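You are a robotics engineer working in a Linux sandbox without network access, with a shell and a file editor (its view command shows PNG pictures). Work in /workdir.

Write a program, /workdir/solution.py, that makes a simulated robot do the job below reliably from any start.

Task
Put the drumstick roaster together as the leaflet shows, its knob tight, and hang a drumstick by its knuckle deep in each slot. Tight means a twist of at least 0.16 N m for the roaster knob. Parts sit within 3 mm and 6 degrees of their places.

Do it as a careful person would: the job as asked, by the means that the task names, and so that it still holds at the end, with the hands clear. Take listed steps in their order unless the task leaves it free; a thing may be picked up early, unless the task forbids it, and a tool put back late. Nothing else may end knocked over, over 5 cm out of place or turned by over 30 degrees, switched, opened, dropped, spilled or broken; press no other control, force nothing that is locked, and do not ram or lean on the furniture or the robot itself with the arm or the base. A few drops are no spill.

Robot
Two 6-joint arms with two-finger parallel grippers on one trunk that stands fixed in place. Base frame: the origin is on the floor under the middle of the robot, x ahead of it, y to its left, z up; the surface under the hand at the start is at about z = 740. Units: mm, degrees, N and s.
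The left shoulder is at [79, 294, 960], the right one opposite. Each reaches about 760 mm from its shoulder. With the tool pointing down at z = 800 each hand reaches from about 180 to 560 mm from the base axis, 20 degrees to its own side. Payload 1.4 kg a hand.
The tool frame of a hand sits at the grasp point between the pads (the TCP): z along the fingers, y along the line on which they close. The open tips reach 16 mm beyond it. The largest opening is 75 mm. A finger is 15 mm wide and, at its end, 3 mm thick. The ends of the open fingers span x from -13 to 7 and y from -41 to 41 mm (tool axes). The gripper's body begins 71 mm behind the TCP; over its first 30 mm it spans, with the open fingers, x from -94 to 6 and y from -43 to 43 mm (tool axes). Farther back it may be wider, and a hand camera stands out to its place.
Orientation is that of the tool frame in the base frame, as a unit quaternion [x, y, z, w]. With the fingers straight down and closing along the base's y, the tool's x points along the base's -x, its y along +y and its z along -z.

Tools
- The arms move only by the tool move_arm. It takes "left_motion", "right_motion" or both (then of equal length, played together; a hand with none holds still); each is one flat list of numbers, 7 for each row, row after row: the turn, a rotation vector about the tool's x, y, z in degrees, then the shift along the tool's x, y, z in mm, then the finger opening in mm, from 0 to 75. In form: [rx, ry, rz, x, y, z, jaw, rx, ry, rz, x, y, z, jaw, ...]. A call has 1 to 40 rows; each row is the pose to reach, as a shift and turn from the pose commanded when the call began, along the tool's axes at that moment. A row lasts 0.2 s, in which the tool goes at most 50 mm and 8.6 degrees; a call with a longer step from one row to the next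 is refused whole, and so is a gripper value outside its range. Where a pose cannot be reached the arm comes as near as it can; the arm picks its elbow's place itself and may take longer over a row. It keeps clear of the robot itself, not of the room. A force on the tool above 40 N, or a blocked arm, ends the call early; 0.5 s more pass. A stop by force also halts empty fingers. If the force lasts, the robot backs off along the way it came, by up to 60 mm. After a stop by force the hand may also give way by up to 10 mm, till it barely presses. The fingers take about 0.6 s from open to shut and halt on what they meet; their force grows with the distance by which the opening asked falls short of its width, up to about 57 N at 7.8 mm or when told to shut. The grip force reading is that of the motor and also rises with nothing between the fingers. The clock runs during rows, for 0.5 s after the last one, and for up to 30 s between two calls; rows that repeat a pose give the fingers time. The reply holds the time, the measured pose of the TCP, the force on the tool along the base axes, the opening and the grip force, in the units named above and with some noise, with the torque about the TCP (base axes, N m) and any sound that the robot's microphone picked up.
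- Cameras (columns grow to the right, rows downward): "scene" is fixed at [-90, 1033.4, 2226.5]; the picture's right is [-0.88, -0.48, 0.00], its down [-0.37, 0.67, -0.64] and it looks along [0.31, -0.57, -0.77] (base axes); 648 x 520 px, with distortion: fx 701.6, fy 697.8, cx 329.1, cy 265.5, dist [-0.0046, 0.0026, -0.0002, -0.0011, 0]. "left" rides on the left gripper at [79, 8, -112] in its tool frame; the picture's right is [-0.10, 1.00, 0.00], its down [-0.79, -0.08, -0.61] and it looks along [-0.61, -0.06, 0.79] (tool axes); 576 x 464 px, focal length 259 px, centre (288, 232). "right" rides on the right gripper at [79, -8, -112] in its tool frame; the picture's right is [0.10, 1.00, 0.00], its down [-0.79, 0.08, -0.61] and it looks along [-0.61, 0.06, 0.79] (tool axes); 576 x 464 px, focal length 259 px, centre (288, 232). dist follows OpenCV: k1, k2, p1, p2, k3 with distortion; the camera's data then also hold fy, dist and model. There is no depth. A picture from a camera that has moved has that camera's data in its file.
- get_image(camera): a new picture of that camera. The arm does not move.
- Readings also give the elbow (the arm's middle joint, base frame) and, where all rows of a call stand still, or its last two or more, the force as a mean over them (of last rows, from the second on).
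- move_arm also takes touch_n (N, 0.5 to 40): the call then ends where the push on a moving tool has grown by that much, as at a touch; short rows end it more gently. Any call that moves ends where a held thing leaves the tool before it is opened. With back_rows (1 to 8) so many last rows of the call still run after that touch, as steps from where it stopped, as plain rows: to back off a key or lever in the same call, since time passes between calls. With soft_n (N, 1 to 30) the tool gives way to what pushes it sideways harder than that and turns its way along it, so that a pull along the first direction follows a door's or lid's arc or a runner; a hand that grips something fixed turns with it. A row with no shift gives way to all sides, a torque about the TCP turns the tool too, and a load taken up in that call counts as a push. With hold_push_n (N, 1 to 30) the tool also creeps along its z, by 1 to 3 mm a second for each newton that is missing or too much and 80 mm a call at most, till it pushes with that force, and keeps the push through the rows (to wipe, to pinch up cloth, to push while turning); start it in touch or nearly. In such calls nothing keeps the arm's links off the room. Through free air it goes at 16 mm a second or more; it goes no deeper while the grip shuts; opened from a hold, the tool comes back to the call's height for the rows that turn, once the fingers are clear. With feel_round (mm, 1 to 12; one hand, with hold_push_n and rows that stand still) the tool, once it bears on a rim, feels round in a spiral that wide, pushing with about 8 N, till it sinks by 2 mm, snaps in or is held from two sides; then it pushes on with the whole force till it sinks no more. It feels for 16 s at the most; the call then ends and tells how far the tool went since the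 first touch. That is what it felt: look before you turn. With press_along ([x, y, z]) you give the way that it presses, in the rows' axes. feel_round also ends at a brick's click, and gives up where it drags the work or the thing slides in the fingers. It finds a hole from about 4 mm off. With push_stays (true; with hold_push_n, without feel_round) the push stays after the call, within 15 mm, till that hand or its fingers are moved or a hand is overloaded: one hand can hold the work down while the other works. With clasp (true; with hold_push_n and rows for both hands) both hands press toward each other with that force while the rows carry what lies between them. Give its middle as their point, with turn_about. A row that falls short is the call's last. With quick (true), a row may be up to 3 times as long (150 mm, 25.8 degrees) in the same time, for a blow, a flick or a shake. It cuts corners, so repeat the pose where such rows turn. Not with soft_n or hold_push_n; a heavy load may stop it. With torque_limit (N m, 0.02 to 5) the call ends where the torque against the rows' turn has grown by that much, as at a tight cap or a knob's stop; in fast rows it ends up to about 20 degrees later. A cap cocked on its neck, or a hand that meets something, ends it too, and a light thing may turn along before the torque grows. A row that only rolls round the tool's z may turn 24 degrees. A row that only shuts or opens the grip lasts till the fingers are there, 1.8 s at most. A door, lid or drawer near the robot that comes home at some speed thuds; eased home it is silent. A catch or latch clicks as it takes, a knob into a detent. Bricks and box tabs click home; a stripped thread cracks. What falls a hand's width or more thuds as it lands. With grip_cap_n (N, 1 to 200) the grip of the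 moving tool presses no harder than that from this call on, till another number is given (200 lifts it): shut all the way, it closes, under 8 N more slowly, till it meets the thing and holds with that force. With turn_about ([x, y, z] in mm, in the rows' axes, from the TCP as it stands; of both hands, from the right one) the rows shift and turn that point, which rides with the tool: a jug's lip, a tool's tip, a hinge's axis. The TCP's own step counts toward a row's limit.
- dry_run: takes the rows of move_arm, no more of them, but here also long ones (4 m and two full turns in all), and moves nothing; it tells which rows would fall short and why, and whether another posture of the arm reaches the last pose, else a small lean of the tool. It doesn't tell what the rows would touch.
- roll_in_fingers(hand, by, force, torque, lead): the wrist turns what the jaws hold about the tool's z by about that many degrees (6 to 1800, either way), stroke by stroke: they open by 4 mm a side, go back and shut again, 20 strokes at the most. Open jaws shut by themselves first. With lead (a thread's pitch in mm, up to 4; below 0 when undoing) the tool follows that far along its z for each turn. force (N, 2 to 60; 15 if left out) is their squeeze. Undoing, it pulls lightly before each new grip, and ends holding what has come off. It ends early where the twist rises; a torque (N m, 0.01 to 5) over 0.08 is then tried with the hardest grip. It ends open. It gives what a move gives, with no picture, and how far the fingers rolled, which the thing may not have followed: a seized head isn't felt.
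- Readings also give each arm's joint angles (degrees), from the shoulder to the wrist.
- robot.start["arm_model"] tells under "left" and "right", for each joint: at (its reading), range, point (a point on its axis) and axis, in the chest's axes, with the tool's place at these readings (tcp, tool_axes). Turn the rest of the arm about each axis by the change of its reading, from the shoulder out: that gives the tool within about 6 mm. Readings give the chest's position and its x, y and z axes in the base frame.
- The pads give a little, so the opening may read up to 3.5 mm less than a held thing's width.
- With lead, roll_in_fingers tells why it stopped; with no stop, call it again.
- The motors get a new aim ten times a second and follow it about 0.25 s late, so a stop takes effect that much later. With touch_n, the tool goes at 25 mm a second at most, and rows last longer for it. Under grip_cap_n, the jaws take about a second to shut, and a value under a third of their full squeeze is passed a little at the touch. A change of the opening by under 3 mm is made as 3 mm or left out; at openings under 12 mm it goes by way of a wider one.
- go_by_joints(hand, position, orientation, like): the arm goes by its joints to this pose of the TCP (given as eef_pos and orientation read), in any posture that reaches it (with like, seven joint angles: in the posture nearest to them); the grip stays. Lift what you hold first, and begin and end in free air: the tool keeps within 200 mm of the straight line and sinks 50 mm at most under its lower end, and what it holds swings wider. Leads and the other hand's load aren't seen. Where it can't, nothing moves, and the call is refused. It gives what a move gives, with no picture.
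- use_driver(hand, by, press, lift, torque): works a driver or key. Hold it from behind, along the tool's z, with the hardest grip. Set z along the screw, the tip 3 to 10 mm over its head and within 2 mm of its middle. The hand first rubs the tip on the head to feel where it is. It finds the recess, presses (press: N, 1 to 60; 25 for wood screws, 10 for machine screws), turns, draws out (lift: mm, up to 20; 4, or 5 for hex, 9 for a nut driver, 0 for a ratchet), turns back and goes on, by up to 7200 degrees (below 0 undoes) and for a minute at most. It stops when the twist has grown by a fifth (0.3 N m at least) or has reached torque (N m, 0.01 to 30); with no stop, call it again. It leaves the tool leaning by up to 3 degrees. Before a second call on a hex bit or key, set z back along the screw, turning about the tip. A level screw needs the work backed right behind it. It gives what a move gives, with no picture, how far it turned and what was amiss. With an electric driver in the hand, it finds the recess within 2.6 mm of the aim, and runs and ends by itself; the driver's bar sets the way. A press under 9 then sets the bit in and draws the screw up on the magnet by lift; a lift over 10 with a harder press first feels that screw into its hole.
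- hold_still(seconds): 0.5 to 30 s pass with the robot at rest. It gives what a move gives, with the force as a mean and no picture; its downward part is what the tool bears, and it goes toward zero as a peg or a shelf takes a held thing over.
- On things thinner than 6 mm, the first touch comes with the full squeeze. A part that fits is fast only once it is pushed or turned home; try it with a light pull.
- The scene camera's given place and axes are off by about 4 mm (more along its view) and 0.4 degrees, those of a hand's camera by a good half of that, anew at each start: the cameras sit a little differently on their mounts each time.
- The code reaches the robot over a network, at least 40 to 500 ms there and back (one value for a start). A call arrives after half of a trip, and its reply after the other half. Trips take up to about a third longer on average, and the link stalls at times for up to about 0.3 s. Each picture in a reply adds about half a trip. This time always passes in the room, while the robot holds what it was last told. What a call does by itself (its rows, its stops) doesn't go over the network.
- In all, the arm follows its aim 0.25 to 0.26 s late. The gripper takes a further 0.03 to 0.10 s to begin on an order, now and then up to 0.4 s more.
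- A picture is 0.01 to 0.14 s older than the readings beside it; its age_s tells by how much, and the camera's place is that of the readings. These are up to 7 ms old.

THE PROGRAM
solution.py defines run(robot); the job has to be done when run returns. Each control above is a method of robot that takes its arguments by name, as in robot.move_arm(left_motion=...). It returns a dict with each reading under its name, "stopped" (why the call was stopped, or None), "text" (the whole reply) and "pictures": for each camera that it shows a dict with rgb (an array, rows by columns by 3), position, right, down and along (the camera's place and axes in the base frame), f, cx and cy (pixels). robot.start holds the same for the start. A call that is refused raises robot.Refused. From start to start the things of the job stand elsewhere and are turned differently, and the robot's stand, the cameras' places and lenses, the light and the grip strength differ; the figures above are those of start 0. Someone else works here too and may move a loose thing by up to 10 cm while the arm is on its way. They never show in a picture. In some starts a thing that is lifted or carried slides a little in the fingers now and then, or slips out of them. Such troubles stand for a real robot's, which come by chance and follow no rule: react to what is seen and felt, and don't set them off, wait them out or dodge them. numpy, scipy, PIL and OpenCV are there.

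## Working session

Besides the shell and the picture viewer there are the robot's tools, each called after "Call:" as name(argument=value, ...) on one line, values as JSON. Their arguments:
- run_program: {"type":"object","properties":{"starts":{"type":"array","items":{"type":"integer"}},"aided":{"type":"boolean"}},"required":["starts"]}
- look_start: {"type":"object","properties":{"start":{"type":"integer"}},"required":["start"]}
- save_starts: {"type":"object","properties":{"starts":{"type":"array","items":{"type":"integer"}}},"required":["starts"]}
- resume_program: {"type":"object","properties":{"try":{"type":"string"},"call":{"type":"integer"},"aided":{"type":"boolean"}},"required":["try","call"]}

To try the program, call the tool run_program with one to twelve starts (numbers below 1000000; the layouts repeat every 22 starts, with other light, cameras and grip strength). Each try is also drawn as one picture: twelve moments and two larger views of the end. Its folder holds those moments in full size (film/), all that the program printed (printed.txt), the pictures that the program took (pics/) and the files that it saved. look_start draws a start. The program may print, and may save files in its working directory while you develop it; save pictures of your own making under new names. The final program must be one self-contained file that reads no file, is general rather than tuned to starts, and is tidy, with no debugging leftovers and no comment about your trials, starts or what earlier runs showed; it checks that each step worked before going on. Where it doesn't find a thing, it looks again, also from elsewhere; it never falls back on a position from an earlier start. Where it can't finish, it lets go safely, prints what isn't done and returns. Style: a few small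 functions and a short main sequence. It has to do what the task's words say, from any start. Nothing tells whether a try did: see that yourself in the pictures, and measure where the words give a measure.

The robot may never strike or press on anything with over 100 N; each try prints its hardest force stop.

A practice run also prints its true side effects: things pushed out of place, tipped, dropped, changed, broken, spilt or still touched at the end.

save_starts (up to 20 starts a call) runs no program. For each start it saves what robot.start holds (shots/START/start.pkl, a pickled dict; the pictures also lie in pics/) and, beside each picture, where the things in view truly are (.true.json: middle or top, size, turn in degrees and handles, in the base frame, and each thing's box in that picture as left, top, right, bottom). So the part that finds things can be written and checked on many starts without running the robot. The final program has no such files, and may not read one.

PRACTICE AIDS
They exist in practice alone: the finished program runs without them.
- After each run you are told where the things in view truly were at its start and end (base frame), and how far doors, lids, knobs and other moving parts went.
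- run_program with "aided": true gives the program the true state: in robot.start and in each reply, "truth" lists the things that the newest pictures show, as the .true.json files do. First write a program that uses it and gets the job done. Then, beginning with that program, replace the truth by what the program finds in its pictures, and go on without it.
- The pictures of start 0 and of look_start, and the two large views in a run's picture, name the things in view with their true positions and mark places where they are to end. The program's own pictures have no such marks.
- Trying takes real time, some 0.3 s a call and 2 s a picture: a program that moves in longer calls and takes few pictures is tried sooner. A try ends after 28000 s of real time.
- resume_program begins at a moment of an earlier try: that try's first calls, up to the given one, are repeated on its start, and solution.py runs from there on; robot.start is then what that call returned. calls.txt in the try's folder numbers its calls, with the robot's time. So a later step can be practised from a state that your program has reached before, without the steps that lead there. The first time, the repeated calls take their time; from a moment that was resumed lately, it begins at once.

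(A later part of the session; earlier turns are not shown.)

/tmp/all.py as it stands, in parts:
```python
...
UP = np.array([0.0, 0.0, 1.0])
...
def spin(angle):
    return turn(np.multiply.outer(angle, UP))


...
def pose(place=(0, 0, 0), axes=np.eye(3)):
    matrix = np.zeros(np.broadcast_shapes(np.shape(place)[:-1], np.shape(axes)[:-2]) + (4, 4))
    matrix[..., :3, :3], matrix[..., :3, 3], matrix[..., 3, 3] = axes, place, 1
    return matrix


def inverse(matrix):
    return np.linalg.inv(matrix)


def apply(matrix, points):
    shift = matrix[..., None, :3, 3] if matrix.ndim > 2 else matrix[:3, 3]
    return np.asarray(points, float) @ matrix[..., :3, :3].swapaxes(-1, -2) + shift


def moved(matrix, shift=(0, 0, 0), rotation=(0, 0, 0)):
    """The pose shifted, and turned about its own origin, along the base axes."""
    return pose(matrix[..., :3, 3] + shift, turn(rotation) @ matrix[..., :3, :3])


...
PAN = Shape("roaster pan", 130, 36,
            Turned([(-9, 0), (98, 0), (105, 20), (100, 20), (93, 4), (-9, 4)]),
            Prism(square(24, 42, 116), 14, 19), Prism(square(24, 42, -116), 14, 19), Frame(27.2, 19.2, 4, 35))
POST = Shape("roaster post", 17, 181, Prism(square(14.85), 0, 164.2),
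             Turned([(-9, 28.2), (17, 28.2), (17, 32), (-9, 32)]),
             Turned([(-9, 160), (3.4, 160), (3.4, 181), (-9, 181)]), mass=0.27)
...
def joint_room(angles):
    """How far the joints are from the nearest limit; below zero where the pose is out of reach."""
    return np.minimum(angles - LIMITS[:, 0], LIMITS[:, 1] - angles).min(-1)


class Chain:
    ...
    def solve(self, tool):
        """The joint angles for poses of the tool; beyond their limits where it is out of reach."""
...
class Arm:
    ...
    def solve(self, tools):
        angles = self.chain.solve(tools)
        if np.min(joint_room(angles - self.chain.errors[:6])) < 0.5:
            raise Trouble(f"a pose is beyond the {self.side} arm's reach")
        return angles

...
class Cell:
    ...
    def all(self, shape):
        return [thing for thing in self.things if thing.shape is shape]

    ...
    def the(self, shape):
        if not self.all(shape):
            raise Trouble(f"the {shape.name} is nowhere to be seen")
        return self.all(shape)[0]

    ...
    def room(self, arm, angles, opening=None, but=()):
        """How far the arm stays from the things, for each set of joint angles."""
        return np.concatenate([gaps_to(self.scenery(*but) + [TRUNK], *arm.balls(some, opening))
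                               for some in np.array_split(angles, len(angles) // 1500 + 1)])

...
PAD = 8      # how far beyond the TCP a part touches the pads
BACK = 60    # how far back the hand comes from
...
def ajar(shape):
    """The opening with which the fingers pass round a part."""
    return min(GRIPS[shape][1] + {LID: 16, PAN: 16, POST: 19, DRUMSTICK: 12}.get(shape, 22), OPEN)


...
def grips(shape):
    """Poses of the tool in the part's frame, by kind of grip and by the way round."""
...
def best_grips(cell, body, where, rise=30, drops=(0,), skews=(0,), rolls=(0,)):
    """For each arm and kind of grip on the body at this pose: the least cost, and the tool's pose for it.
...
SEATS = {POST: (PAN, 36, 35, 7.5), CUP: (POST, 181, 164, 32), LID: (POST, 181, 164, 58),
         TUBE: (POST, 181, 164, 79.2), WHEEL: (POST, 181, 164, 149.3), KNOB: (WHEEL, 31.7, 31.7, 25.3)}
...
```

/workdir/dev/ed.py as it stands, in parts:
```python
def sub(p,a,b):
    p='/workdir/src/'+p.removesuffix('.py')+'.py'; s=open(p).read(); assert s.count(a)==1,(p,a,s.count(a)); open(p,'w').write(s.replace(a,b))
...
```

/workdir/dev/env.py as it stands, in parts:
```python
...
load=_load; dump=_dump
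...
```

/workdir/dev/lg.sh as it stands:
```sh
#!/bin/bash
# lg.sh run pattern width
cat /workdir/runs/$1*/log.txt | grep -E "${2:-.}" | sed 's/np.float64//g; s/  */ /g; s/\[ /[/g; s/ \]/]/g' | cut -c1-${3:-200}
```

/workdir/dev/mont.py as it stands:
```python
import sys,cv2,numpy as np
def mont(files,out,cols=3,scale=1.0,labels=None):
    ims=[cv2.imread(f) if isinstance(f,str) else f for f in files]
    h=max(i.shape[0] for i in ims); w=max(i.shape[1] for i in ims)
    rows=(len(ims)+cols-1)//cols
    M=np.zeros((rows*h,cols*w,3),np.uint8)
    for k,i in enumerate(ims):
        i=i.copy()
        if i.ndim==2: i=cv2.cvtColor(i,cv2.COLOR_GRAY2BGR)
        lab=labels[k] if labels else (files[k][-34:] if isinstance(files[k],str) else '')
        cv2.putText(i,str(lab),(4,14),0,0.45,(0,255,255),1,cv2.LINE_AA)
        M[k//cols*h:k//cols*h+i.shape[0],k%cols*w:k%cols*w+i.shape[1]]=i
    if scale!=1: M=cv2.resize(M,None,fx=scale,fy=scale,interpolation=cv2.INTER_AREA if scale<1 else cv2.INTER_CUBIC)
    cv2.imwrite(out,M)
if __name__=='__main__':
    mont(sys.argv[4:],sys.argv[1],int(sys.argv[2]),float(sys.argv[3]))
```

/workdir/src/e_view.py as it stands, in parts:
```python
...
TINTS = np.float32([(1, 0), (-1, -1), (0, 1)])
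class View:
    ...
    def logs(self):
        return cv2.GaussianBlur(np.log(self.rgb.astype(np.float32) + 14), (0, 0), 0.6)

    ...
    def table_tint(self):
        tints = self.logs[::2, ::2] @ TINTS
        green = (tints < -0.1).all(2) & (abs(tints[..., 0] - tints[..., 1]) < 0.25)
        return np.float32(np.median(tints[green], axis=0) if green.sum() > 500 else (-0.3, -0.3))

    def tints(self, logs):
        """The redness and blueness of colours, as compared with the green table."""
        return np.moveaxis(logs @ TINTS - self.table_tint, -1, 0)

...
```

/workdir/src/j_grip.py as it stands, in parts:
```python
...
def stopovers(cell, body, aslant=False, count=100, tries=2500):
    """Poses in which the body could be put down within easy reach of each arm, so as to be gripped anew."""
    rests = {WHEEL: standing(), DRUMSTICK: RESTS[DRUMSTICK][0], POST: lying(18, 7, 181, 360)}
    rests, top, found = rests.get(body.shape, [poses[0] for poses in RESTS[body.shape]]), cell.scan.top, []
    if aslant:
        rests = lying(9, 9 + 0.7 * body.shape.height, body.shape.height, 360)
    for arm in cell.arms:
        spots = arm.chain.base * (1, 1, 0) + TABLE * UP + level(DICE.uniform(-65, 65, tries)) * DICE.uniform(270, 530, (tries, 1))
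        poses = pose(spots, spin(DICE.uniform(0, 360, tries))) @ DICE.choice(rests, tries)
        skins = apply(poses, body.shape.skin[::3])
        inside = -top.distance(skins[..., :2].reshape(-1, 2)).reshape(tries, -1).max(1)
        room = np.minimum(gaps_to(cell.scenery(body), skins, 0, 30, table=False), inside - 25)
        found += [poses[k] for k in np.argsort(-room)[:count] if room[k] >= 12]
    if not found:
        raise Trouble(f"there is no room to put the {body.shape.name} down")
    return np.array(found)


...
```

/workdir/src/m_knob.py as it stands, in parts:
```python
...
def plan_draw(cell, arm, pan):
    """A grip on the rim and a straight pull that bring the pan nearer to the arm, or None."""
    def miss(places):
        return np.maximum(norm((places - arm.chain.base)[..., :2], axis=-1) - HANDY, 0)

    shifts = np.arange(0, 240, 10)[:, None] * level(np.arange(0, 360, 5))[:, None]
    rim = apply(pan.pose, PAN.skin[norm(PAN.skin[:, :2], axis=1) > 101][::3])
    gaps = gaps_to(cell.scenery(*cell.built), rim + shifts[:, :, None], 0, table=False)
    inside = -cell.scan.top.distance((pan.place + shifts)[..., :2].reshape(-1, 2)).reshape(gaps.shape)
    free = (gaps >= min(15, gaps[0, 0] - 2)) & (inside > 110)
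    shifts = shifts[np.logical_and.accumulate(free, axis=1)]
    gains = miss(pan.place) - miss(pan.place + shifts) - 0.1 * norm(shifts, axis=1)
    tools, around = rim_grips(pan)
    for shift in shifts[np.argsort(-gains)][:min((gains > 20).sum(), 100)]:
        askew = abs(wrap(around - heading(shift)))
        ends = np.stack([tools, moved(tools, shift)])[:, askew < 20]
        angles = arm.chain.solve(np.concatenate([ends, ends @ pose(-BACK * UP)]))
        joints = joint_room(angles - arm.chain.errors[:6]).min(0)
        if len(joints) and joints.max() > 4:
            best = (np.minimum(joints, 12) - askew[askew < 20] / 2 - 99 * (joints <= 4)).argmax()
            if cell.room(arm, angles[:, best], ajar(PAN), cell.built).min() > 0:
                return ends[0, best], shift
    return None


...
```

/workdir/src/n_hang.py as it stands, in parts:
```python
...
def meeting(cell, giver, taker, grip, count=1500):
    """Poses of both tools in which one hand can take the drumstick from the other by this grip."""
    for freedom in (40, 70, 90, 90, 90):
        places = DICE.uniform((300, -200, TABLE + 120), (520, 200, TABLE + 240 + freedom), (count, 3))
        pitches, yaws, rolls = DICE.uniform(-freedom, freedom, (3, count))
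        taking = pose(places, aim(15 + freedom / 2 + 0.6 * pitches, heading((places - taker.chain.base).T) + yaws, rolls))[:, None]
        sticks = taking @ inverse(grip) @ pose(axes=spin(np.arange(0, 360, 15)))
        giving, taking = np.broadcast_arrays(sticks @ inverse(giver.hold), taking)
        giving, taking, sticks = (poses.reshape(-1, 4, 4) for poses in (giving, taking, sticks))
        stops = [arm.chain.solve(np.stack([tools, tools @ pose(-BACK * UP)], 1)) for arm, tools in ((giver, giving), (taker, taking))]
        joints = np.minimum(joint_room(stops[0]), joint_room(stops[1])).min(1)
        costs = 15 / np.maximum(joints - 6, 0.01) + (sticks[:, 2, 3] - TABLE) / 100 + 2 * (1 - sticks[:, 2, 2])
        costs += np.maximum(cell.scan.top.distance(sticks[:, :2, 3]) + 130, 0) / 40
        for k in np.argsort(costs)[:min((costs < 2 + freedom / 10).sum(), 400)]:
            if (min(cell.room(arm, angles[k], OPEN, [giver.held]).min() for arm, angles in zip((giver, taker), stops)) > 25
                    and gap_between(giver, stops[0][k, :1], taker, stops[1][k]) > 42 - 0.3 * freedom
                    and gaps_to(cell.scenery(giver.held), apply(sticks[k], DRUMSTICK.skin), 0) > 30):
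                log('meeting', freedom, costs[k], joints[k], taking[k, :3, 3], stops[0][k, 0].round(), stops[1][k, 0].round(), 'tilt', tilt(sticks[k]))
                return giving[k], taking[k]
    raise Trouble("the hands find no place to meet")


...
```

```bash
cd /workdir && cat src/o_main.py dev/tail.py dev/t57.py dev/x3.py dev/ed.py dev/env.py; ls runs 2>/dev/null | tail -30; ls
```

```text
# ---------------------------------------------------------------- the job

def find_roaster(cell):
    """Find the pan in the scan, near where it was or farther off, and with it all that is on it."""
    pan, scan = cell.the(PAN), cell.scan
    cell.built = cell.built or [pan]
    parts, found = cell.built + list(hanging(cell).values()), scan.refit(Body(PAN, pan.pose), cell.scenery(pan))
    if found.support < 0.5:
        found = best_of([found] + scan.find(PAN, RESTS[PAN][0], scan.around(pan.place, 250), cell.scenery(*parts), 3))
    check(found, 0.33)
    carry_along(parts, found.pose @ inverse(pan.pose))
    if cell.built[1:]:
        find_top(cell, best_views(scan.views, cell.built[-1]), least=0.3)


def find_on_post(cell):
    """See whether the next part is on the post rather than elsewhere, and whether it is home."""
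    for shape, (below, over, _, home) in list(SEATS.items())[len(cell.built) - 1:][:1]:
        base, scenery = cell.the(below), cell.scenery(*cell.all(shape))
        guesses = [Body(shape, base.pose @ pose(height * UP)) for height in np.arange(home, over + 10, 10)]
        best = best_of([cell.scan.refit(guess, scenery) for guess in guesses])
        log('on post', shape.name, best.support, best.place - base.place, [b.support for b in cell.all(shape)])
        if best.support > max([part.support for part in cell.all(shape)], default=0.55):
            cell.things = scenery + [best]
        cell.built += [part for part in cell.all(shape) if seated(part, base)]


def find_in_slots(cell):
    """Look for drumsticks in the slots that are thought to be free."""
    for slot in set(range(SLOTS)) - set(hanging(cell)) if cell.tight else ():
        guesses = [Body(DRUMSTICK, in_slot(cell.the(WHEEL), slot, radius)) for radius in (DEEP, DEEP + 11, DEEP + 20)]
        best = best_of([cell.scan.refit(guess, cell.things) for guess in guesses])
        log('in slot', slot, best.support)
        if best.support > 0.42 and not any(coincide(best, other) for other in cell.things):
            cell.things.append(best)


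def look_again(cell):
    """Survey the table anew, and find each thing where it was, where it belongs, or anywhere else."""
    views, cell.scan = survey(cell), None
    cell.scan = Scan(views)
    take_stock(cell, cell.scan, [[PAN]])
    find_roaster(cell)
    hung = hanging(cell).values()
    lost = [body for body in cell.scenery(*cell.built, *cell.all(REST))
            if cell.scan.refit(body, cell.things).support < (0.33 if body in hung else 0.56 if body.shape.small else 0.5)]
    log('AGAIN', *[f"{b.shape.name[-4:]}{'H' * (b in hung)} {b.support:.2f}" for b in cell.scenery(*cell.built[1:])])
    cell.things = cell.scenery(*lost)
    find_in_slots(cell)
    take_stock(cell, cell.scan, GROUPS, [body for body in lost if body not in hung])
    find_on_post(cell)
    cell.things += [body for body in lost if body.shape in (TRAY, HOLDER, LEAFLET) and not cell.all(body.shape)]
    log('NOW', *[f"{b.shape.name[-4:]} {b.support:.2f}" for b in cell.scenery(*cell.built[1:])], len(cell.built), *[f"{k}:{depth(cell.the(WHEEL), s):.1f}" for k, s in hanging(cell).items()])


def to_do(cell):
    """The steps that are still to be done, in their order, each with its name."""
    hung, deep = hanging(cell), hanging(cell, DEEP + 5)
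    steps = [(f"fit the {shape.name}", functools.partial(fit_part, cell, shape)) for shape in list(SEATS)[max(len(cell.built) - 1, 0):]]
    steps += [("tighten the knob", lambda: (draw_pan(cell, cell.right), tighten(cell, cell.right)))] * (not cell.tight)
    steps += [("hang a drumstick deeper", functools.partial(hang_deeper, cell, slot)) for slot in hung if slot not in deep]
    return steps + [("hang a drumstick", functools.partial(hang_one, cell))] * (SLOTS - len(hung))


def work(cell):
    """Look at how things stand, do what is left to do, and look at the outcome."""
    for arm in cell.arms:
        let_go(cell, arm)
    (look_again if cell.scan else get_bearings)(cell)
    checkpoint(cell, 'start of work')
    while to_do(cell):
        to_do(cell)[0][1]()
        if not to_do(cell):
            look_again(cell)


def run(robot):
    cell, failures = Cell(robot), []
    while failures.count(len(to_do(cell))) < 8 and len(failures) < 30:
        try:
            work(cell)
            print("The roaster is put together, and a drumstick hangs in each slot.")
            return
        except Exception as trouble:
            log('TROUBLE', trouble, [(f.name, f.lineno) for f in _tb.extract_tb(trouble.__traceback__)][2:]); checkpoint(cell, 'trouble')
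            print("Starting over:", trouble)
            failures.append(len(to_do(cell)))
    for arm in cell.arms:
            let_go(cell, arm)
            cell.go(arm, parked(arm))
    print("Not done:", ", ".join(name for name, _ in to_do(cell)) or "the last check")

# ======== dev tail
import pickle as _pk, sys as _sys, time as _time, os as _os, io as _io, traceback as _tb
np.set_printoptions(precision=2,suppress=True,linewidth=190)
_G=globals()
class _P(_pk.Pickler):
    def persistent_id(s,o):
        if isinstance(o,_Rec): return ('robot',)
        if isinstance(o,(Shape,Body)):
            for k,v in _G.items():
                if v is o and k.isupper(): return ('g',k)
        if isinstance(o,type) and _G.get(o.__name__) is o and o.__module__==Arm.__module__: return ('g',o.__name__)
    def reducer_override(s,o):
        t=type(o)
        if t.__module__==Arm.__module__ and _G.get(t.__name__) is t:
            d=dict(o.__dict__)
            if t is View: d.pop('logs',0); d.pop('field',0)
            if t is Shape: d['templates']={}
            if t is Scan: d['maps']={}
            if t is Outline or t is Prism or t is Turned: pass
            return (object.__new__,(t,),d)
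        return NotImplemented
def _dump(o,f):
    with open(f,'wb') as h: _P(h).dump(o)
def _load(f,robot=None):
    class U(_pk.Unpickler):
        def persistent_load(s,i): return robot if i[0]=='robot' else _G[i[1]]
    return U(open(f,'rb')).load()
class _Rec:
    def __init__(s,robot):
        s.r=robot; s.start=robot.start; s.Refused=robot.Refused; s.n=0; s.last=robot.start; s.t=robot.start.get('time',0); s.truth=robot.start.get('truth'); s.f=open('rec.pkl','wb'); _pk.dump(('start',{},dict(robot.start)),s.f)
    def __getattr__(s,name):
        def call(**k):
            r=getattr(s.r,name)(**k); s.n+=1; s.last=r; s.t=r.get('time',s.t); s.truth=r.get('truth') or s.truth
            _pk.dump((name,k,dict(r)),s.f); s.f.flush()
            if 'sound' in r['text'] or 'heard' in r['text']: log('SOUND',[l for l in r['text'].split('\n') if 'sound' in l or 'heard' in l])
            return r
        return call
_LOG=None; _R=None
def log(*a):
    global _LOG
    if _LOG is None: _LOG=open('log.txt','w')
    print(f'[{_R.n} {_R.t:.0f}s {_time.process_time():.0f}c]' if _R else '',*[round(float(x),2) if isinstance(x,(float,np.floating)) else x for x in a],file=_LOG,flush=True)
def checkpoint(cell,tag):
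    import resource; _dump((cell,tag,_R.n),f'cp_{_R.n}.pkl'); log('CHECKPOINT',tag,'MB',resource.getrusage(0).ru_maxrss//1000,'call',_R.n)
def _begin(robot,cp=None):
    global _R
    _R=_Rec(robot)
    if cp:
        cell,tag,_R.n=_load(cp,_R)
        for a in cell.arms:
            if 'load' not in a.__dict__: a.load=0; a.droop=DROOP
        return cell
    return Cell(_R)
def draw(view,bodies,around=None,size=None,out=420,scenery=(),fitted=True,plain=False):
    keep=view.pose
    if fitted and hasattr(view,'fitted'): view.pose=view.fitted
    b=bodies[0]; c=view.project(b.middle if around is None else np.array(around,float)); r=size or b.shape.reach*1.1
    r=r*view.focal/max(20,((b.middle if around is None else around)-view.eye)@view.pose[:3,2]); k=out/(2*r)
    M=np.array([[-k,0,out/2+k*c[0]],[0,-k,out/2+k*c[1]]])
    im=cv2.warpAffine(view.rgb[:,:,::-1].copy(),M,(out,out),flags=cv2.INTER_CUBIC); im=(255*(im/255.)**0.6).astype(np.uint8)
    for b in ([] if plain else bodies):
        t=Trace(view,b,[*scenery,*bodies],3)
        for p,s in zip(t.pixels,t.support()):
            q=M@np.r_[p,1]; cv2.circle(im,(int(q[0]*16),int(q[1]*16)),16,(0,255,255) if s>0.35 else (255,0,255),-1,cv2.LINE_AA,4)
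    view.pose=keep
    return im
def snap(tag,views,bodies,cell,around=None,size=None,but=()):
    if _R is None: return
    _os.makedirs('snap',exist_ok=True); name=f'snap/{_R.n:04d}_{tag}'
    cv2.imwrite(name+'.jpg',np.hstack([draw(v,bodies,around,size or max(50,bodies[0].shape.reach*1.2),360,cell.scenery(*bodies,*but)) for v in views]))
    _dump((views,bodies,cell.scenery(*bodies,*but)),name+'.pkl')
def tell(*bodies):
    if _R is None or not _R.truth: return
    out=[]
    for b in bodies:
        c=[t for t in _R.truth if t['name'].endswith(b.shape.name) or (b.shape is TRAY and t['name']=='sheet pan')]
        if c:
            t=min(c,key=lambda t:norm(b.middle-t['centre'])); out.append(f"{b.shape.name[-5:]} {t['centre']} err {b.middle-t['centre']} tilt {t['tilt']}/{tilt(b.pose):.1f} yaw {t['yaw']:.0f}/{heading(b.pose[:,0]):.0f}")
    log('      true:',' | '.join(out))
from env import *
ims=[]
for d in sorted(glob.glob('/workdir/runs/0[34]*')):
    cps=sorted(glob.glob(d+'/cp_*.pkl'),key=lambda f:int(f.split('_')[-1][:-4]))
    if not cps or '039' in d: continue
    out=[]
    cell,_,_=load(cps[0]); old=cell.scan.top.corners; s=Scan(cell.scan.views)
    for c in (old,s.top.corners):
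        (x,y),(w,h),a=cv2.minAreaRect(np.float32(c)); out.append(f"{x:.0f},{y:.0f} {min(w,h):.0f}x{max(w,h):.0f} {wrap(a,90):.1f}")
    print(d[-11:],' -> '.join(out),flush=True)
    m=np.nan_to_num(s.share(0,5),nan=0); im=np.dstack([m,m,m])*200+40; im[(s.top.distance(s.spots[:,:2])>0).reshape(s.SIZE)]*=(.6,.6,1)
    ims.append(cv2.resize(im[::-1,::-1].astype(np.uint8),None,fx=.5,fy=.5,interpolation=cv2.INTER_AREA))
ims+=[ims[0]*0]*(-len(ims)%4)
cv2.imwrite('/workdir/viz/a.png',np.vstack([np.hstack(ims[k:k+4]) for k in range(0,len(ims),4)]))
CP='/workdir/runs/037_start65/cp_830.pkl'
def run(robot):
    cell=_begin(robot,CP)
    for _ in range(5):
        try:
            work(cell); break
        except Exception as trouble:
            log('TROUBLE', trouble, [(f.name, f.lineno) for f in _tb.extract_tb(trouble.__traceback__)][2:]); checkpoint(cell, 'trouble')
    log('END')
def sub(p,a,b):
    p='/workdir/src/'+p.removesuffix('.py')+'.py'; s=open(p).read(); assert s.count(a)==1,(p,a,s.count(a)); open(p,'w').write(s.replace(a,b))
def cut(p,a,b,new):
    p='/workdir/src/'+p.removesuffix('.py')+'.py'; s=open(p).read(); i=s.index(a); j=s.index(b,i) if b else len(s); open(p,'w').write(s[:i]+new+s[j:])
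import sys,pickle,glob,json,time,os
exec(compile(''.join(open(f).read() for f in sorted(glob.glob('/workdir/src/*.py'))+['/workdir/dev/tail.py']),'/tmp/all.py','exec'))
open('/tmp/all.py','w').write(''.join(open(f).read() for f in sorted(glob.glob('/workdir/src/*.py'))+['/workdir/dev/tail.py']))
sys.path.insert(0,'/workdir/dev')
from mont import mont
_LOG=sys.stdout
Chain.frame=np.eye(4)
load=_load; dump=_dump
def truth(s):
    T={}
    for k in (s%22,s%22+22):
      for f in glob.glob(f'/workdir/shots/{k}/pics/*.true.json'):
        for t in json.load(open(f))['things']: T[(t['name'],tuple(t['centre']))]=t
    return list(T.values())
def root(*a): return np.diag(np.array(a,float))
class Mock:
    class Refused(Exception): pass
    def __init__(s,n):
        s.start=pickle.load(open(f'/workdir/shots/{n}/start.pkl','rb')); s.T={k:read_pose(s.start,k) for k in('left','right')}; s.w={'left':75,'right':75}; s.t=0; s.n=0; s.pics=0
        s.ch={k:Chain(s.start,k) for k in s.T}
    def reply(s):
        r={'stopped':None,'text':'','time':s.t}
        for k,T in s.T.items(): r.update({k+'_eef_pos':T[:3,3],k+'_orientation':Rotation.from_matrix(T[:3,:3]).as_quat(),k+'_grip_width':s.w[k],k+'_wrist_force':[0,0,0],k+'_torque':[0,0,0],k+'_gripper_force':0})
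        return r
    def move_arm(s,**k):
        s.n+=1
        for side in s.T:
            if side+'_motion' in k:
                R=np.array(k[side+'_motion']).reshape(-1,7); P=pose(R[:,3:6],turn(R[:,:3])); Q=np.concatenate([np.eye(4)[None],P]); D=inverse(Q[:-1])@Q[1:]
                assert len(R)<=40 and norm(D[:,:3,3],axis=1).max()<=50 and norm(turn_vector(D),axis=1).max()<=8.6,(norm(D[:,:3,3],axis=1).max(),norm(turn_vector(D),axis=1).max())
                s.T[side]=s.T[side]@P[-1]; s.w[side]=R[-1,6]; s.t+=len(R)*.2+.8
        return s.reply()
    def get_image(s,camera):
        s.pics+=1; C=s.T[camera]@s.ch[camera].mount
        return {'text':'','pictures':{camera:{**s.start['pictures'][camera],'position':C[:3,3],'right':C[:3,0],'down':C[:3,1],'along':C[:3,2]}}}
def near(views,p,n=3): 
    vs=[v for v in views if v.inside(v.project(p),20) and in_sight(p[None],v.eye,[v.hand])[0]]
    return sorted(vs,key=lambda v:norm(v.eye-p))[:n]
def defaults(f):
    import inspect; return {k:v.default for k,v in inspect.signature(f).parameters.items()}
NAMES={'roaster pan':PAN,'roaster post':POST,'smoke cup':CUP,'smoke cup lid':LID,'spacer tube':TUBE,'slotted wheel':WHEEL,'roaster knob':KNOB,'post holder':HOLDER,'sheet pan':TRAY}
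def true_bodies(s):
    return {NAMES[t['name']]:Body(NAMES[t['name']],pose((*t['centre'][:2],t['foot_top_z'][0]),spin(t['yaw']))) for t in truth(s) if t['name'] in NAMES and t['tilt']<2}
def records(run):
    f=open(glob.glob(f'/workdir/runs/{run}*/rec.pkl')[0],'rb'); out=[]
    while True:
        try: out.append(pickle.load(f))
        except EOFError: return out
def joint_log(run,side='right'):
    R=records(run); st=R[0][2]; ch=Chain(st,side); cmd=read_pose(st,side); q0=ch.solve(cmd); out=[]
    for n,(name,k,r) in enumerate(R):
        if name=='move_arm' and side+'_motion' in k:
            M=np.array(k[side+'_motion']).reshape(-1,7); P=cmd@pose(M[:,3:6],turn(M[:,:3])); cmd=P[-1]; q=ch.solve(read_pose(r,side))
            out.append((n,ch.solve(P),q0,q,r)); q0=q
    return out
036_start54
036_start60
036_start61
036_start62
036_start64
036_start65
037_start65
037_start66
037_start67
037_start68
037_start71
037_start72
039_start65
040_start73
040_start74
040_start75
040_start76
040_start77
040_start78
041_start79
041_start80
041_start81
041_start82
041_start91
041_start97
__pycache__
dev
pics
runs
shots
solution.py
src
start0
viz
```

```bash
cd /workdir/dev && cat > t58.py <<'E'
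from env import *
for d in sorted(glob.glob('/workdir/runs/0[34]*')):
    cps=sorted(glob.glob(d+'/cp_*.pkl'),key=lambda f:int(f.split('_')[-1][:-4]))
    if not cps or '039' in d: continue
    cell,_,_=load(cps[0]); out=[]
    for side in cell.arms:
        T=[];N=[];C=[]
        for v in cell.scan.views:
            if v.chain is side.chain:
                v.__dict__.pop('table_tint',0)
                t=v.logs[::2,::2]@TINTS; g=(t<-0.1).all(2)&(abs(t[...,0]-t[...,1])<0.25); N.append(g.mean()); T.append(v.table_tint)
        T=np.array(T); out.append(f"{side.side[0]} med {np.median(T,0)} range {np.ptp(T,axis=0)} green {min(N):.2f}-{max(N):.2f}")
    print(d[-11:],' | '.join(out),flush=True)
E
python t58.py
```

```text
036_start54 l med [-0.2  -0.23] range [0.01 0.01] green 0.15-0.31 | r med [-0.2  -0.25] range [0.01 0.01] green 0.15-0.35
036_start60 l med [-0.27 -0.22] range [0.01 0.01] green 0.15-0.37 | r med [-0.23 -0.25] range [0.01 0.01] green 0.14-0.36
036_start61 l med [-0.18 -0.26] range [0.03 0.02] green 0.15-0.27 | r med [-0.15 -0.3 ] range [0.02 0.02] green 0.16-0.36
036_start62 l med [-0.19 -0.28] range [0.02 0.03] green 0.13-0.30 | r med [-0.19 -0.27] range [0.01 0.01] green 0.17-0.31
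036_start64 l med [-0.21 -0.23] range [0.02 0.01] green 0.15-0.29 | r med [-0.22 -0.25] range [0.01 0.02] green 0.12-0.34
036_start65 l med [-0.18 -0.26] range [0.01 0.01] green 0.16-0.29 | r med [-0.19 -0.26] range [0.02 0.02] green 0.15-0.33
037_start65 l med [-0.18 -0.26] range [0.01 0.01] green 0.16-0.29 | r med [-0.19 -0.26] range [0.02 0.02] green 0.15-0.33
037_start66 l med [-0.14 -0.32] range [0.02 0.02] green 0.13-0.27 | r med [-0.19 -0.29] range [0.01 0.01] green 0.15-0.33
037_start67 l med [-0.19 -0.25] range [0.01 0.01] green 0.14-0.34 | r med [-0.19 -0.21] range [0.01 0.01] green 0.12-0.31
037_start68 l med [-0.21 -0.22] range [0.01 0.02] green 0.15-0.32 | r med [-0.19 -0.23] range [0.02 0.01] green 0.17-0.33
037_start71 l med [-0.21 -0.24] range [0.01 0.01] green 0.14-0.30 | r med [-0.2  -0.24] range [0.01 0.01] green 0.15-0.30
037_start72 l med [-0.19 -0.25] range [0.01 0.01] green 0.15-0.32 | r med [-0.18 -0.28] range [0.02 0.01] green 0.17-0.35
040_start73 l med [-0.15 -0.3 ] range [0.02 0.01] green 0.15-0.30 | r med [-0.16 -0.3 ] range [0.   0.02] green 0.16-0.34
040_start74 l med [-0.17 -0.27] range [0.02 0.01] green 0.13-0.29 | r med [-0.19 -0.29] range [0.01 0.01] green 0.15-0.30
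040_start75 l med [-0.28 -0.17] range [0.01 0.03] green 0.16-0.30 | r med [-0.23 -0.2 ] range [0.02 0.01] green 0.11-0.34
040_start76 l med [-0.18 -0.29] range [0.01 0.01] green 0.15-0.31 | r med [-0.18 -0.29] range [0.01 0.01] green 0.15-0.35
040_start77 l med [-0.19 -0.27] range [0.   0.01] green 0.14-0.25 | r med [-0.18 -0.29] range [0.02 0.01] green 0.14-0.33
040_start78 l med [-0.19 -0.24] range [0.02 0.01] green 0.14-0.30 | r med [-0.22 -0.24] range [0.03 0.02] green 0.14-0.32
041_start79 l med [-0.19 -0.32] range [0.01 0.01] green 0.11-0.26 | r med [-0.18 -0.33] range [0.01 0.01] green 0.10-0.27
041_start80 l med [-0.3 -0.3] range [0. 0.] green 0.00-0.00 | r med [-0.16 -0.31] range [0.01 0.02] green 0.16-0.33
041_start81 l med [-0.25 -0.18] range [0.01 0.  ] green 0.12-0.29 | r med [-0.23 -0.21] range [0.02 0.01] green 0.18-0.30
041_start82 l med [-0.21 -0.25] range [0.02 0.01] green 0.15-0.36 | r med [-0.23 -0.24] range [0.03 0.01] green 0.14-0.36
041_start91 l med [-0.26 -0.21] range [0.01 0.01] green 0.15-0.32 | r med [-0.24 -0.24] range [0.02 0.02] green 0.14-0.33
041_start97 l med [-0.19 -0.25] range [0.02 0.02] green 0.16-0.31 | r med [-0.19 -0.26] range [0.01 0.02] green 0.10-0.34
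```

```bash
cd /workdir/dev && cat > t59.py <<'E'
from env import *
ims=[];pics=[]
for d in ['041_start80','041_start81','037_start66','040_start75']:
    cps=sorted(glob.glob('/workdir/runs/'+d+'/cp_*.pkl'),key=lambda f:int(f.split('_')[-1][:-4]))
    cell,_,_=load(cps[0])
    vs=[v for v in cell.scan.views if v.chain is cell.left.chain]
    t=np.vstack([(v.logs[::2,::2]@TINTS).reshape(-1,2) for v in vs])
    H=np.histogram2d(t[:,1],t[:,0],bins=160,range=[(-.8,.8)]*2)[0]
    im=cv2.resize(np.uint8(255*np.log1p(H)/np.log1p(H.max())),(320,320),interpolation=0); im=np.dstack([im]*3)
    cv2.line(im,(160,0),(160,320),(0,0,255));cv2.line(im,(0,160),(320,160),(0,0,255))
    ims.append(im); pics.append(cv2.resize(vs[2].rgb[:,:,::-1],(320,258)))
    g=(t.sum(1)<-0.3)&(abs(t[:,0]-t[:,1])<0.5); print(d,np.median(t[g],0),g.mean())
cv2.imwrite('/workdir/viz/a.png',np.vstack([np.hstack(ims),np.hstack(pics)]))
E
python t59.py
```

```text
041_start80 [-0.07 -0.35] 0.22133064792008758
041_start81 [-0.26 -0.18] 0.2193956964969896
037_start66 [-0.14 -0.32] 0.22784320265462507
040_start75 [-0.28 -0.17] 0.23229679802955666
```

View /workdir/viz/a.png

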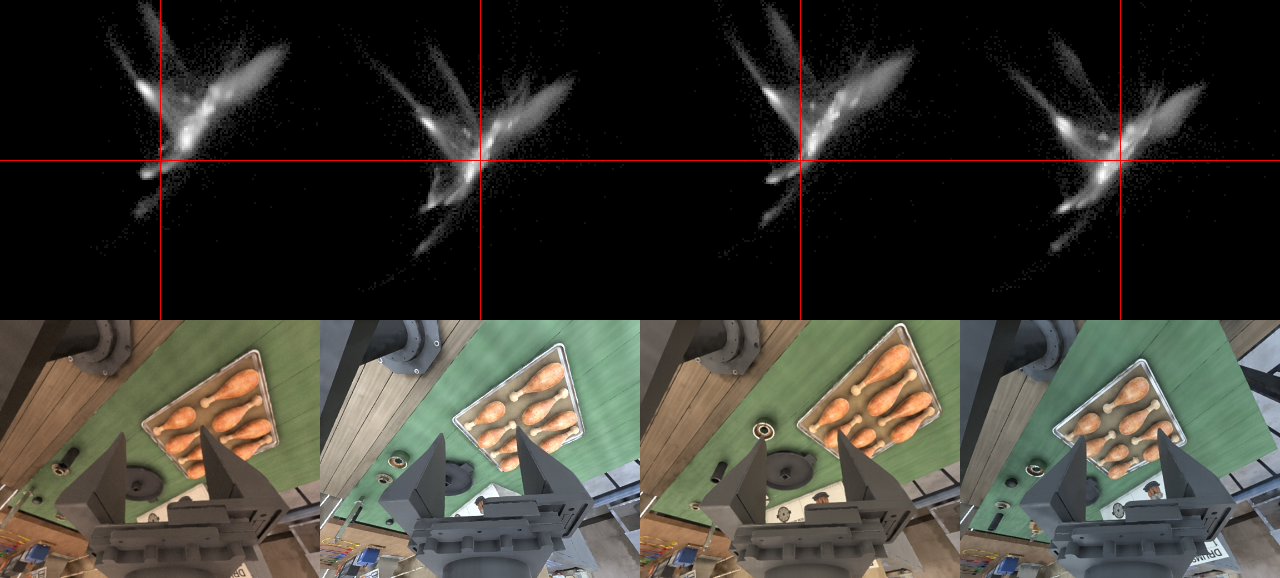

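```bash
cd /workdir/dev && python - <<'E'
from ed import *
sub('e_view','''        green = (tints < -0.1).all(2) & (abs(tints[..., 0] - tints[..., 1]) < 0.25)
        return np.float32(np.median(tints[green], axis=0) if green.sum() > 500 else (-0.3, -0.3))''','''        green = (tints.sum(2) < -0.28) & (abs(tints[..., 0] - tints[..., 1]) < 0.55)
        return np.float32(np.median(tints[green], axis=0) if green.sum() > 500 else (-0.2, -0.25))''')
E
python t58.py | sed -n '1p;8p;15p;19,21p'
sed -i 's/cell,_,_=load(cps\[0\]); old=/cell,_,_=load(cps[0]); [v.__dict__.pop("table_tint",0) for v in cell.scan.views]; old=/' t57.py && python t57.py | cut -c1-80
```

```text
036_start54 l med [-0.2  -0.23] range [0.01 0.01] green 0.15-0.31 | r med [-0.2  -0.25] range [0.01 0.01] green 0.15-0.35
037_start66 l med [-0.14 -0.32] range [0.03 0.02] green 0.13-0.27 | r med [-0.19 -0.29] range [0.01 0.01] green 0.15-0.33
040_start75 l med [-0.28 -0.17] range [0.01 0.03] green 0.16-0.30 | r med [-0.23 -0.21] range [0.01 0.01] green 0.11-0.34
041_start79 l med [-0.19 -0.32] range [0.01 0.01] green 0.11-0.26 | r med [-0.18 -0.33] range [0.01 0.01] green 0.10-0.27
041_start80 l med [-0.07 -0.35] range [0.02 0.02] green 0.00-0.00 | r med [-0.16 -0.31] range [0.01 0.02] green 0.16-0.33
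041_start81 l med [-0.25 -0.18] range [0.01 0.01] green 0.12-0.29 | r med [-0.23 -0.22] range [0.01 0.01] green 0.18-0.30
036_start54 602,-21 638x1216 1.1 -> 601,-14 670x1310 0.8
036_start60 555,-79 642x1452 0.0 -> 572,-182 687x1311 0.0
036_start61 558,9 640x1218 -1.6 -> 573,2 688x1298 -1.0
036_start62 546,-169 644x1251 -4.1 -> 565,-156 689x1309 -3.0
036_start64 601,-15 640x1219 1.4 -> 591,-13 672x1320 0.0
036_start65 604,9 633x1228 -1.2 -> 597,2 660x1290 0.0
037_start65 605,9 631x1228 -1.3 -> 595,2 663x1290 0.0
037_start66 609,21 644x1209 0.5 -> 597,8 660x1278 0.0
037_start67 550,-129 641x1214 -1.0 -> 565,-146 689x1305 -1.2
037_start68 592,-84 638x1216 -0.8 -> 593,-90 669x1323 0.0
037_start71 585,-126 637x1212 -1.7 -> 591,-142 672x1314 -1.3
037_start72 605,-17 648x1223 1.0 -> 591,-13 672x1320 0.0
040_start73 551,-112 648x1247 -2.0 -> 567,-106 697x1313 -2.1
040_start74 594,-94 638x1215 -2.1 -> 592,-95 682x1318 -0.5
040_start75 570,-165 649x1243 1.9 -> 582,-169 689x1314 1.5
040_start76 603,-17 643x1214 0.9 -> 605,-11 672x1314 1.3
040_start77 612,16 630x1209 0.0 -> 604,8 645x1278 0.0
040_start78 599,-87 645x1221 -0.6 -> 592,-84 669x1311 0.0
041_start79 636,-67 582x1428 0.0 -> 624,-190 606x1308 0.0
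041_start80 551,-48 295x1286 34.3 -> 593,-33 669x1305 0.0
041_start81 591,-87 638x1216 -1.8 -> 596,-89 680x1315 -0.8
041_start82 557,-80 647x1453 -0.2 -> 574,-179 694x1311 0.2
041_start91 627,24 600x1221 0.0 -> 618,11 618x1272 0.0
041_start97 571,-163 653x1241 1.3 -> 584,-164 696x1310 1.3
```

View /workdir/viz/a.png

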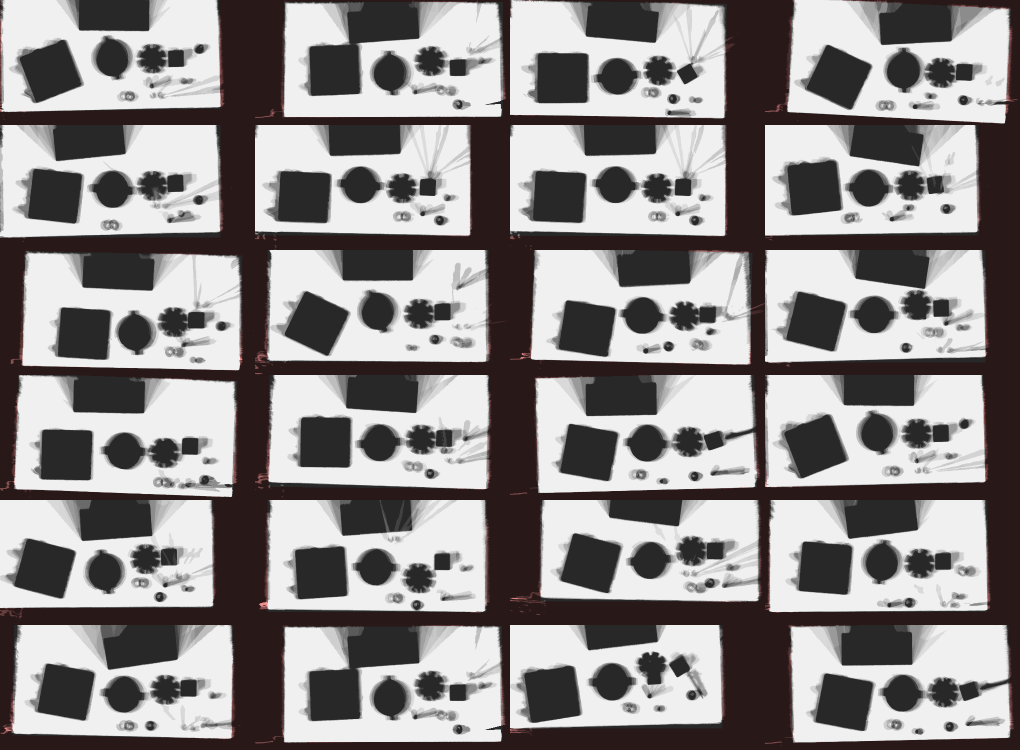

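```bash
cd /workdir/dev && python - <<'E'
from ed import *
sub('j_grip','inside - 25)','inside - 40)')
sub('m_knob','(inside > 110)','(inside > 120)')
sub('n_hang','[:, :2, 3]) + 130, 0)','[:, :2, 3]) + 145, 0)')
E
./lg.sh 041_start91 'PLAN|TROUBLE|locate|put down|gripped|let go|true|CHECK' 190 | head -70
```

```text
[1 2s 1c] let go left 75.0 75 None
[2 4s 1c] let go right 75.0 75 None
[38 78s 145c] CHECKPOINT start of work MB 528 call 38
[38 78s 146c] PLAN roaster post right 6.13 tool z [0.58 0.33 -0.74] at [557.68 -456.88 752.75] None
[41 113s 147c] locate roaster post 0.56 [-6.27 -6.08 -0.08 -1.83 2.78 -0.7]
[41 113s 147c] true: post [546.0, -469.0, 753.0] err [4.57 6.82 4.91] tilt 94/91.1 yaw 33/138
[43 116s 147c] locate roaster post 0.58 [-0.6 -0.43 2.39 0.51 -0.76 0.18]
[43 116s 147c] true: post [546.0, -469.0, 753.0] err [4.16 6.18 5.85] tilt 94/92.0 yaw 33/149
[49 129s 147c] gripped 15.2 52.0 [-0.25 1.27 -1.04 0.25 0.1 -0.12]
[51 132s 152c] locate roaster post 0.54 [4.35 1.7 -1.83 -0.83 -1.19 -0.11]
[51 132s 152c] true: post [548.0, -469.0, 795.0] err [8.21 7.95 2.2] tilt 94/92.8 yaw -18/149
[51 132s 152c] TROUBLE the roaster post can't be brought to its place as it is held [('fit_part', 1638), ('best_way', 1396)]
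[51 132s 152c] CHECKPOINT trouble MB 528 call 51
[52 139s 152c] let go left 75.0 75 None
[53 141s 152c] let go right 15.2 0 roaster post
[55 146s 153c] locate roaster post 0.59 [2. 0.7 -1.76 1.06 -0.58 -1.39]
[55 146s 153c] true: post [471.0, -278.0, 857.0] err [5.73 9.32 2.61] tilt 46/45.7 yaw 100/-78
[56 150s 153c] put down [3.39 0.48 7.47 0.59 -0.73 -0.32]
[95 230s 191c] CHECKPOINT start of work MB 543 call 95
[95 230s 193c] PLAN roaster post right 5.91 tool z [0.66 -0.11 -0.75] at [441. -322.21 754.02] None
[98 265s 193c] locate roaster post 0.38 [-0.15 -0.26 -1.23 0.47 1.13 -1.49]
[98 265s 193c] true: post [433.0, -332.0, 753.0] err [8.51 11.79 1.72] tilt 94/92.5 yaw -20/-128
[100 269s 194c] locate roaster post 0.41 [-0.01 0.35 0.87 -0.42 -0.97 1.37]
[100 269s 194c] true: post [433.0, -332.0, 753.0] err [7.88 10.06 0.93] tilt 94/93.6 yaw -20/-134
[107 285s 194c] gripped 15.7 52.0 [0.67 0.17 0.27 -0.03 -0.11 0.05]
[109 288s 194c] locate roaster post 0.64 [0.7 -0.29 -1.23 -2.55 1.55 -0.07]
[109 288s 194c] true: post [436.0, -331.0, 796.0] err [8. 9.18 -0.3] tilt 94/93.4 yaw 49/-144
[109 288s 194c] TROUBLE the roaster post can't be brought to its place as it is held [('fit_part', 1638), ('best_way', 1396)]
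[109 288s 194c] CHECKPOINT trouble MB 543 call 109
[110 290s 194c] let go left 75.0 75 None
[111 292s 194c] let go right 15.6 0 roaster post
[113 297s 195c] locate roaster post 0.56 [-1.31 -0.47 -0.38 0.53 -0.56 -0.9]
[113 297s 195c] true: post [408.0, -439.0, 862.0] err [9.41 7.63 1.12] tilt 46/45.4 yaw 66/-108
[114 301s 195c] put down [2.86 -0.21 3.99 0.02 -0.59 -0.14]
[153 382s 259c] CHECKPOINT start of work MB 543 call 153
[153 382s 261c] PLAN roaster post right 4.29 tool z [0.16 -0.64 -0.75] at [394.34 -404.88 754.26] None
[156 418s 261c] locate roaster post 0.42 [-0.26 25.62 5.99 3.09 0.93 -1.43]
[156 418s 261c] true: post [383.0, -414.0, 753.0] err [13.2 35.45 12.33] tilt 94/90.4 yaw 13/-168
[158 427s 262c] locate roaster post 0.29 [-3.17 -3.32 12.24 -1.18 -0.36 1.05]
[158 427s 262c] true: post [383.0, -414.0, 753.0] err [8.44 31.7 22.64] tilt 94/91.7 yaw 13/-172
[158 427s 262c] TROUBLE the roaster post isn't where it should be [('fit_part', 1637), ('fetch', 1545), ('take_hold', 1518), ('locate', 1135), ('check', 1121)]
[158 427s 262c] CHECKPOINT trouble MB 543 call 158
[159 430s 262c] let go left 75.0 75 None
[160 432s 262c] let go right 75.0 75 None
[196 509s 325c] CHECKPOINT start of work MB 543 call 196
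[196 509s 327c] PLAN roaster post right 4.38 tool z [0.24 -0.61 -0.75] at [393.72 -405.42 753.52] None
[199 544s 327c] locate roaster post 0.54 [0.73 1.17 0.12 0.02 -0.01 -0.29]
[199 544s 327c] true: post [383.0, -414.0, 753.0] err [11.9 9.87 0.68] tilt 94/93.4 yaw 13/161
[201 552s 328c] locate roaster post 0.6 [-0.05 -0.9 0.37 -0.19 -0.05 0.11]
[201 552s 328c] true: post [383.0, -414.0, 753.0] err [11.69 8.91 0.73] tilt 94/93.6 yaw 13/160
[208 566s 328c] gripped 15.6 52.3 [-2.08 -0.31 2.8 -0.64 1.01 0.52]
[210 569s 328c] locate roaster post 0.68 [1.41 -2.93 -3.22 -0.21 0.61 0.28]
[210 569s 328c] true: post [384.0, -416.0, 791.0] err [11.71 6.41 -3.54] tilt 94/93.7 yaw 13/162
[213 582s 329c] locate roaster post 0.62 [-0.72 0.39 0.24 0.24 -0.42 -0.51]
[213 582s 329c] true: post [544.0, 4.0, 890.0] err [1.8 12.99 -1.21] tilt 2/1.7 yaw -89/-180
[215 582s 329c] true: post [544.0, 4.0, 890.0] err [-0.66 12.43 -0.15] tilt 2/1.7 yaw -89/-179 | r pan [570.0, 20.0, 758.0] err [-1.79 13.14 0.84] tilt 0/0.3 yaw -90/92
[220 592s 330c] true: post [571.0, 21.0, 880.0] err [-1.08 13.12 -0.21] tilt 0/1.1 yaw -88/-178 | r pan [570.0, 20.0, 758.0] err [-1.78 13.22 0.83] tilt 0/0.3 yaw -90/92
[229 612s 331c] true: post [570.0, 20.0, 838.0] err [-1.08 13.16 -0.16] tilt 0/0.2 yaw -88/-179 | r pan [570.0, 20.0, 758.0] err [-1.4 13.49 1.04] tilt 0/0.3 yaw -90/92
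[229 612s 331c] CHECKPOINT done roaster post MB 543 call 229
[229 612s 332c] PLAN smoke cup left 3.65 tool z [0.35 -0.61 -0.71] at [414.92 -61.75 755.78] None
[233 626s 333c] locate smoke cup 0.42 [-0.59 0.86 -0.49 -0. -0. 0.]
[233 626s 333c] true: e cup [413.0, -71.0, 756.0] err [1.33 10.11 -0.71] tilt 0/0.2 yaw 108/0
[235 630s 334c] locate smoke cup 0.42 [0.42 -3.26 0.44 0.48 0.31 -0.]
[235 630s 334c] true: e cup [413.0, -71.0, 756.0] err [1.83 6.71 -0.27] tilt 0/0.6 yaw 108/0
[241 643s 334c] gripped 53.9 51.8 [0.09 -0.83 -0.18 0.07 -0.14 -0.]
[243 646s 334c] locate smoke cup 0.58 [-1.05 0.77 1.17 0.49 -0.22 -0.01]
[243 646s 334c] true: e cup [414.0, -72.0, 795.0] err [0.91 7.04 1.01] tilt 0/0.9 yaw 108/-0
[246 655s 334c] locate smoke cup 0.56 [-1.31 0.79 0.77 -0.37 0.09 -0.]
[246 655s 334c] true: e cup [532.0, 40.0, 971.0] err [-0.52 11.96 0.13] tilt 2/1.0 yaw 139/31
[248 655s 335c] true: e cup [532.0, 40.0, 971.0] err [-0.95 12.21 0.99] tilt 2/1.2 yaw 139/31 | post [570.0, 20.0, 838.0] err [0.22 13.22 0.58] tilt 0/0.3 yaw -88/-180
```

```bash
cd /workdir/dev && ls ../runs/041_start91/cp_* | tr '\n' ' ' && cat > t60.py <<'E'
from env import *
for cp in (51,109):
    cell,_,_=load(f'/workdir/runs/041_start91/cp_{cp}.pkl'); arm=cell.right; base=cell.the(PAN)
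    below,over,enters,home=SEATS[POST]; goal=base.pose@pose(home*UP); rise=over+20-home
    print('hold',inverse(arm.hold)[:3].round(2).tolist())
    poses=goal@pose(axes=spin(np.arange(4)*90)); tools=poses@inverse(arm.hold)
    stops=arm.chain.solve(np.stack([tools,tools@pose(-BACK*UP),moved(tools,rise*UP)]))
    J=joint_room(stops-arm.chain.errors[:6]); print(J.round(1)); k=J.min(0).argmax(); print(stops[:,k].round(0),tools[k,2,2])
    print(cell.room(arm,stops[:2,k],ajar(POST),[arm.held]))
    c,t=best_grips(cell,arm.held,goal,rise); g=grips(POST)
    print([(round(float(apply(g[i,0],PAD*UP)[2])),round(float(np.degrees(np.arccos(-g[i,0,2,2])))),round(float(c[1,i]),1)) for i in np.argsort(c[1])[:12]])
E
python t60.py
```

```text
../runs/041_start91/cp_109.pkl ../runs/041_start91/cp_153.pkl ../runs/041_start91/cp_158.pkl ../runs/041_start91/cp_196.pkl ../runs/041_start91/cp_229.pkl ../runs/041_start91/cp_262.pkl ../runs/041_start91/cp_294.pkl ../runs/041_start91/cp_327.pkl ../runs/041_start91/cp_360.pkl ../runs/041_start91/cp_38.pkl ../runs/041_start91/cp_396.pkl ../runs/041_start91/cp_436.pkl ../runs/041_start91/cp_51.pkl ../runs/041_start91/cp_517.pkl ../runs/041_start91/cp_563.pkl ../runs/041_start91/cp_608.pkl ../runs/041_start91/cp_651.pkl ../runs/041_start91/cp_695.pkl ../runs/041_start91/cp_739.pkl ../runs/041_start91/cp_781.pkl ../runs/041_start91/cp_824.pkl ../runs/041_start91/cp_865.pkl ../runs/041_start91/cp_95.pkl hold [[-0.6, 0.03, -0.8, 11.13], [0.02, 1.0, 0.02, 0.44], [0.8, -0.0, -0.6, 95.92]]
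[[-33.4 -33.1   1.9 -40.2]
 [-37.2 -29.2   9.3 -43. ]
 [-37.1 -33.1   1.9 -43.7]]
[[ 18.  71. -41.  38.  50. 118.]
 [ 13.  66. -39.  48.  51. 111.]
 [ 18.  67. -44.  45.  50. 118.]] -0.601623159344164
[40. 40.]
[(85, 45, 1.0), (127, 52, 1.1), (105, 45, 1.1), (147, 52, 1.1), (107, 52, 1.1), (87, 52, 1.1), (107, 60, 1.1), (67, 52, 1.2), (127, 60, 1.2), (87, 60, 1.2), (125, 45, 1.3), (147, 60, 1.3)]
hold [[-0.62, 0.05, -0.78, 9.48], [0.03, 1.0, 0.04, -0.2], [0.78, 0.0, -0.62, 92.19]]
[[-32.6 -31.3   0.4 -38.8]
 [-36.4 -27.3   7.4 -41.7]
 [-36.3 -31.3   0.4 -42.3]]
[[ 18.  70. -38.  36.  48. 120.]
 [ 13.  64. -35.  44.  50. 113.]
 [ 18.  66. -41.  43.  48. 120.]] -0.618857405691941
[40. 40.]
[(85, 45, 1.0), (127, 52, 1.1), (105, 45, 1.1), (147, 52, 1.1), (107, 52, 1.1), (87, 52, 1.1), (107, 60, 1.1), (67, 52, 1.2), (127, 60, 1.2), (87, 60, 1.2), (125, 45, 1.3), (147, 60, 1.3)]
```

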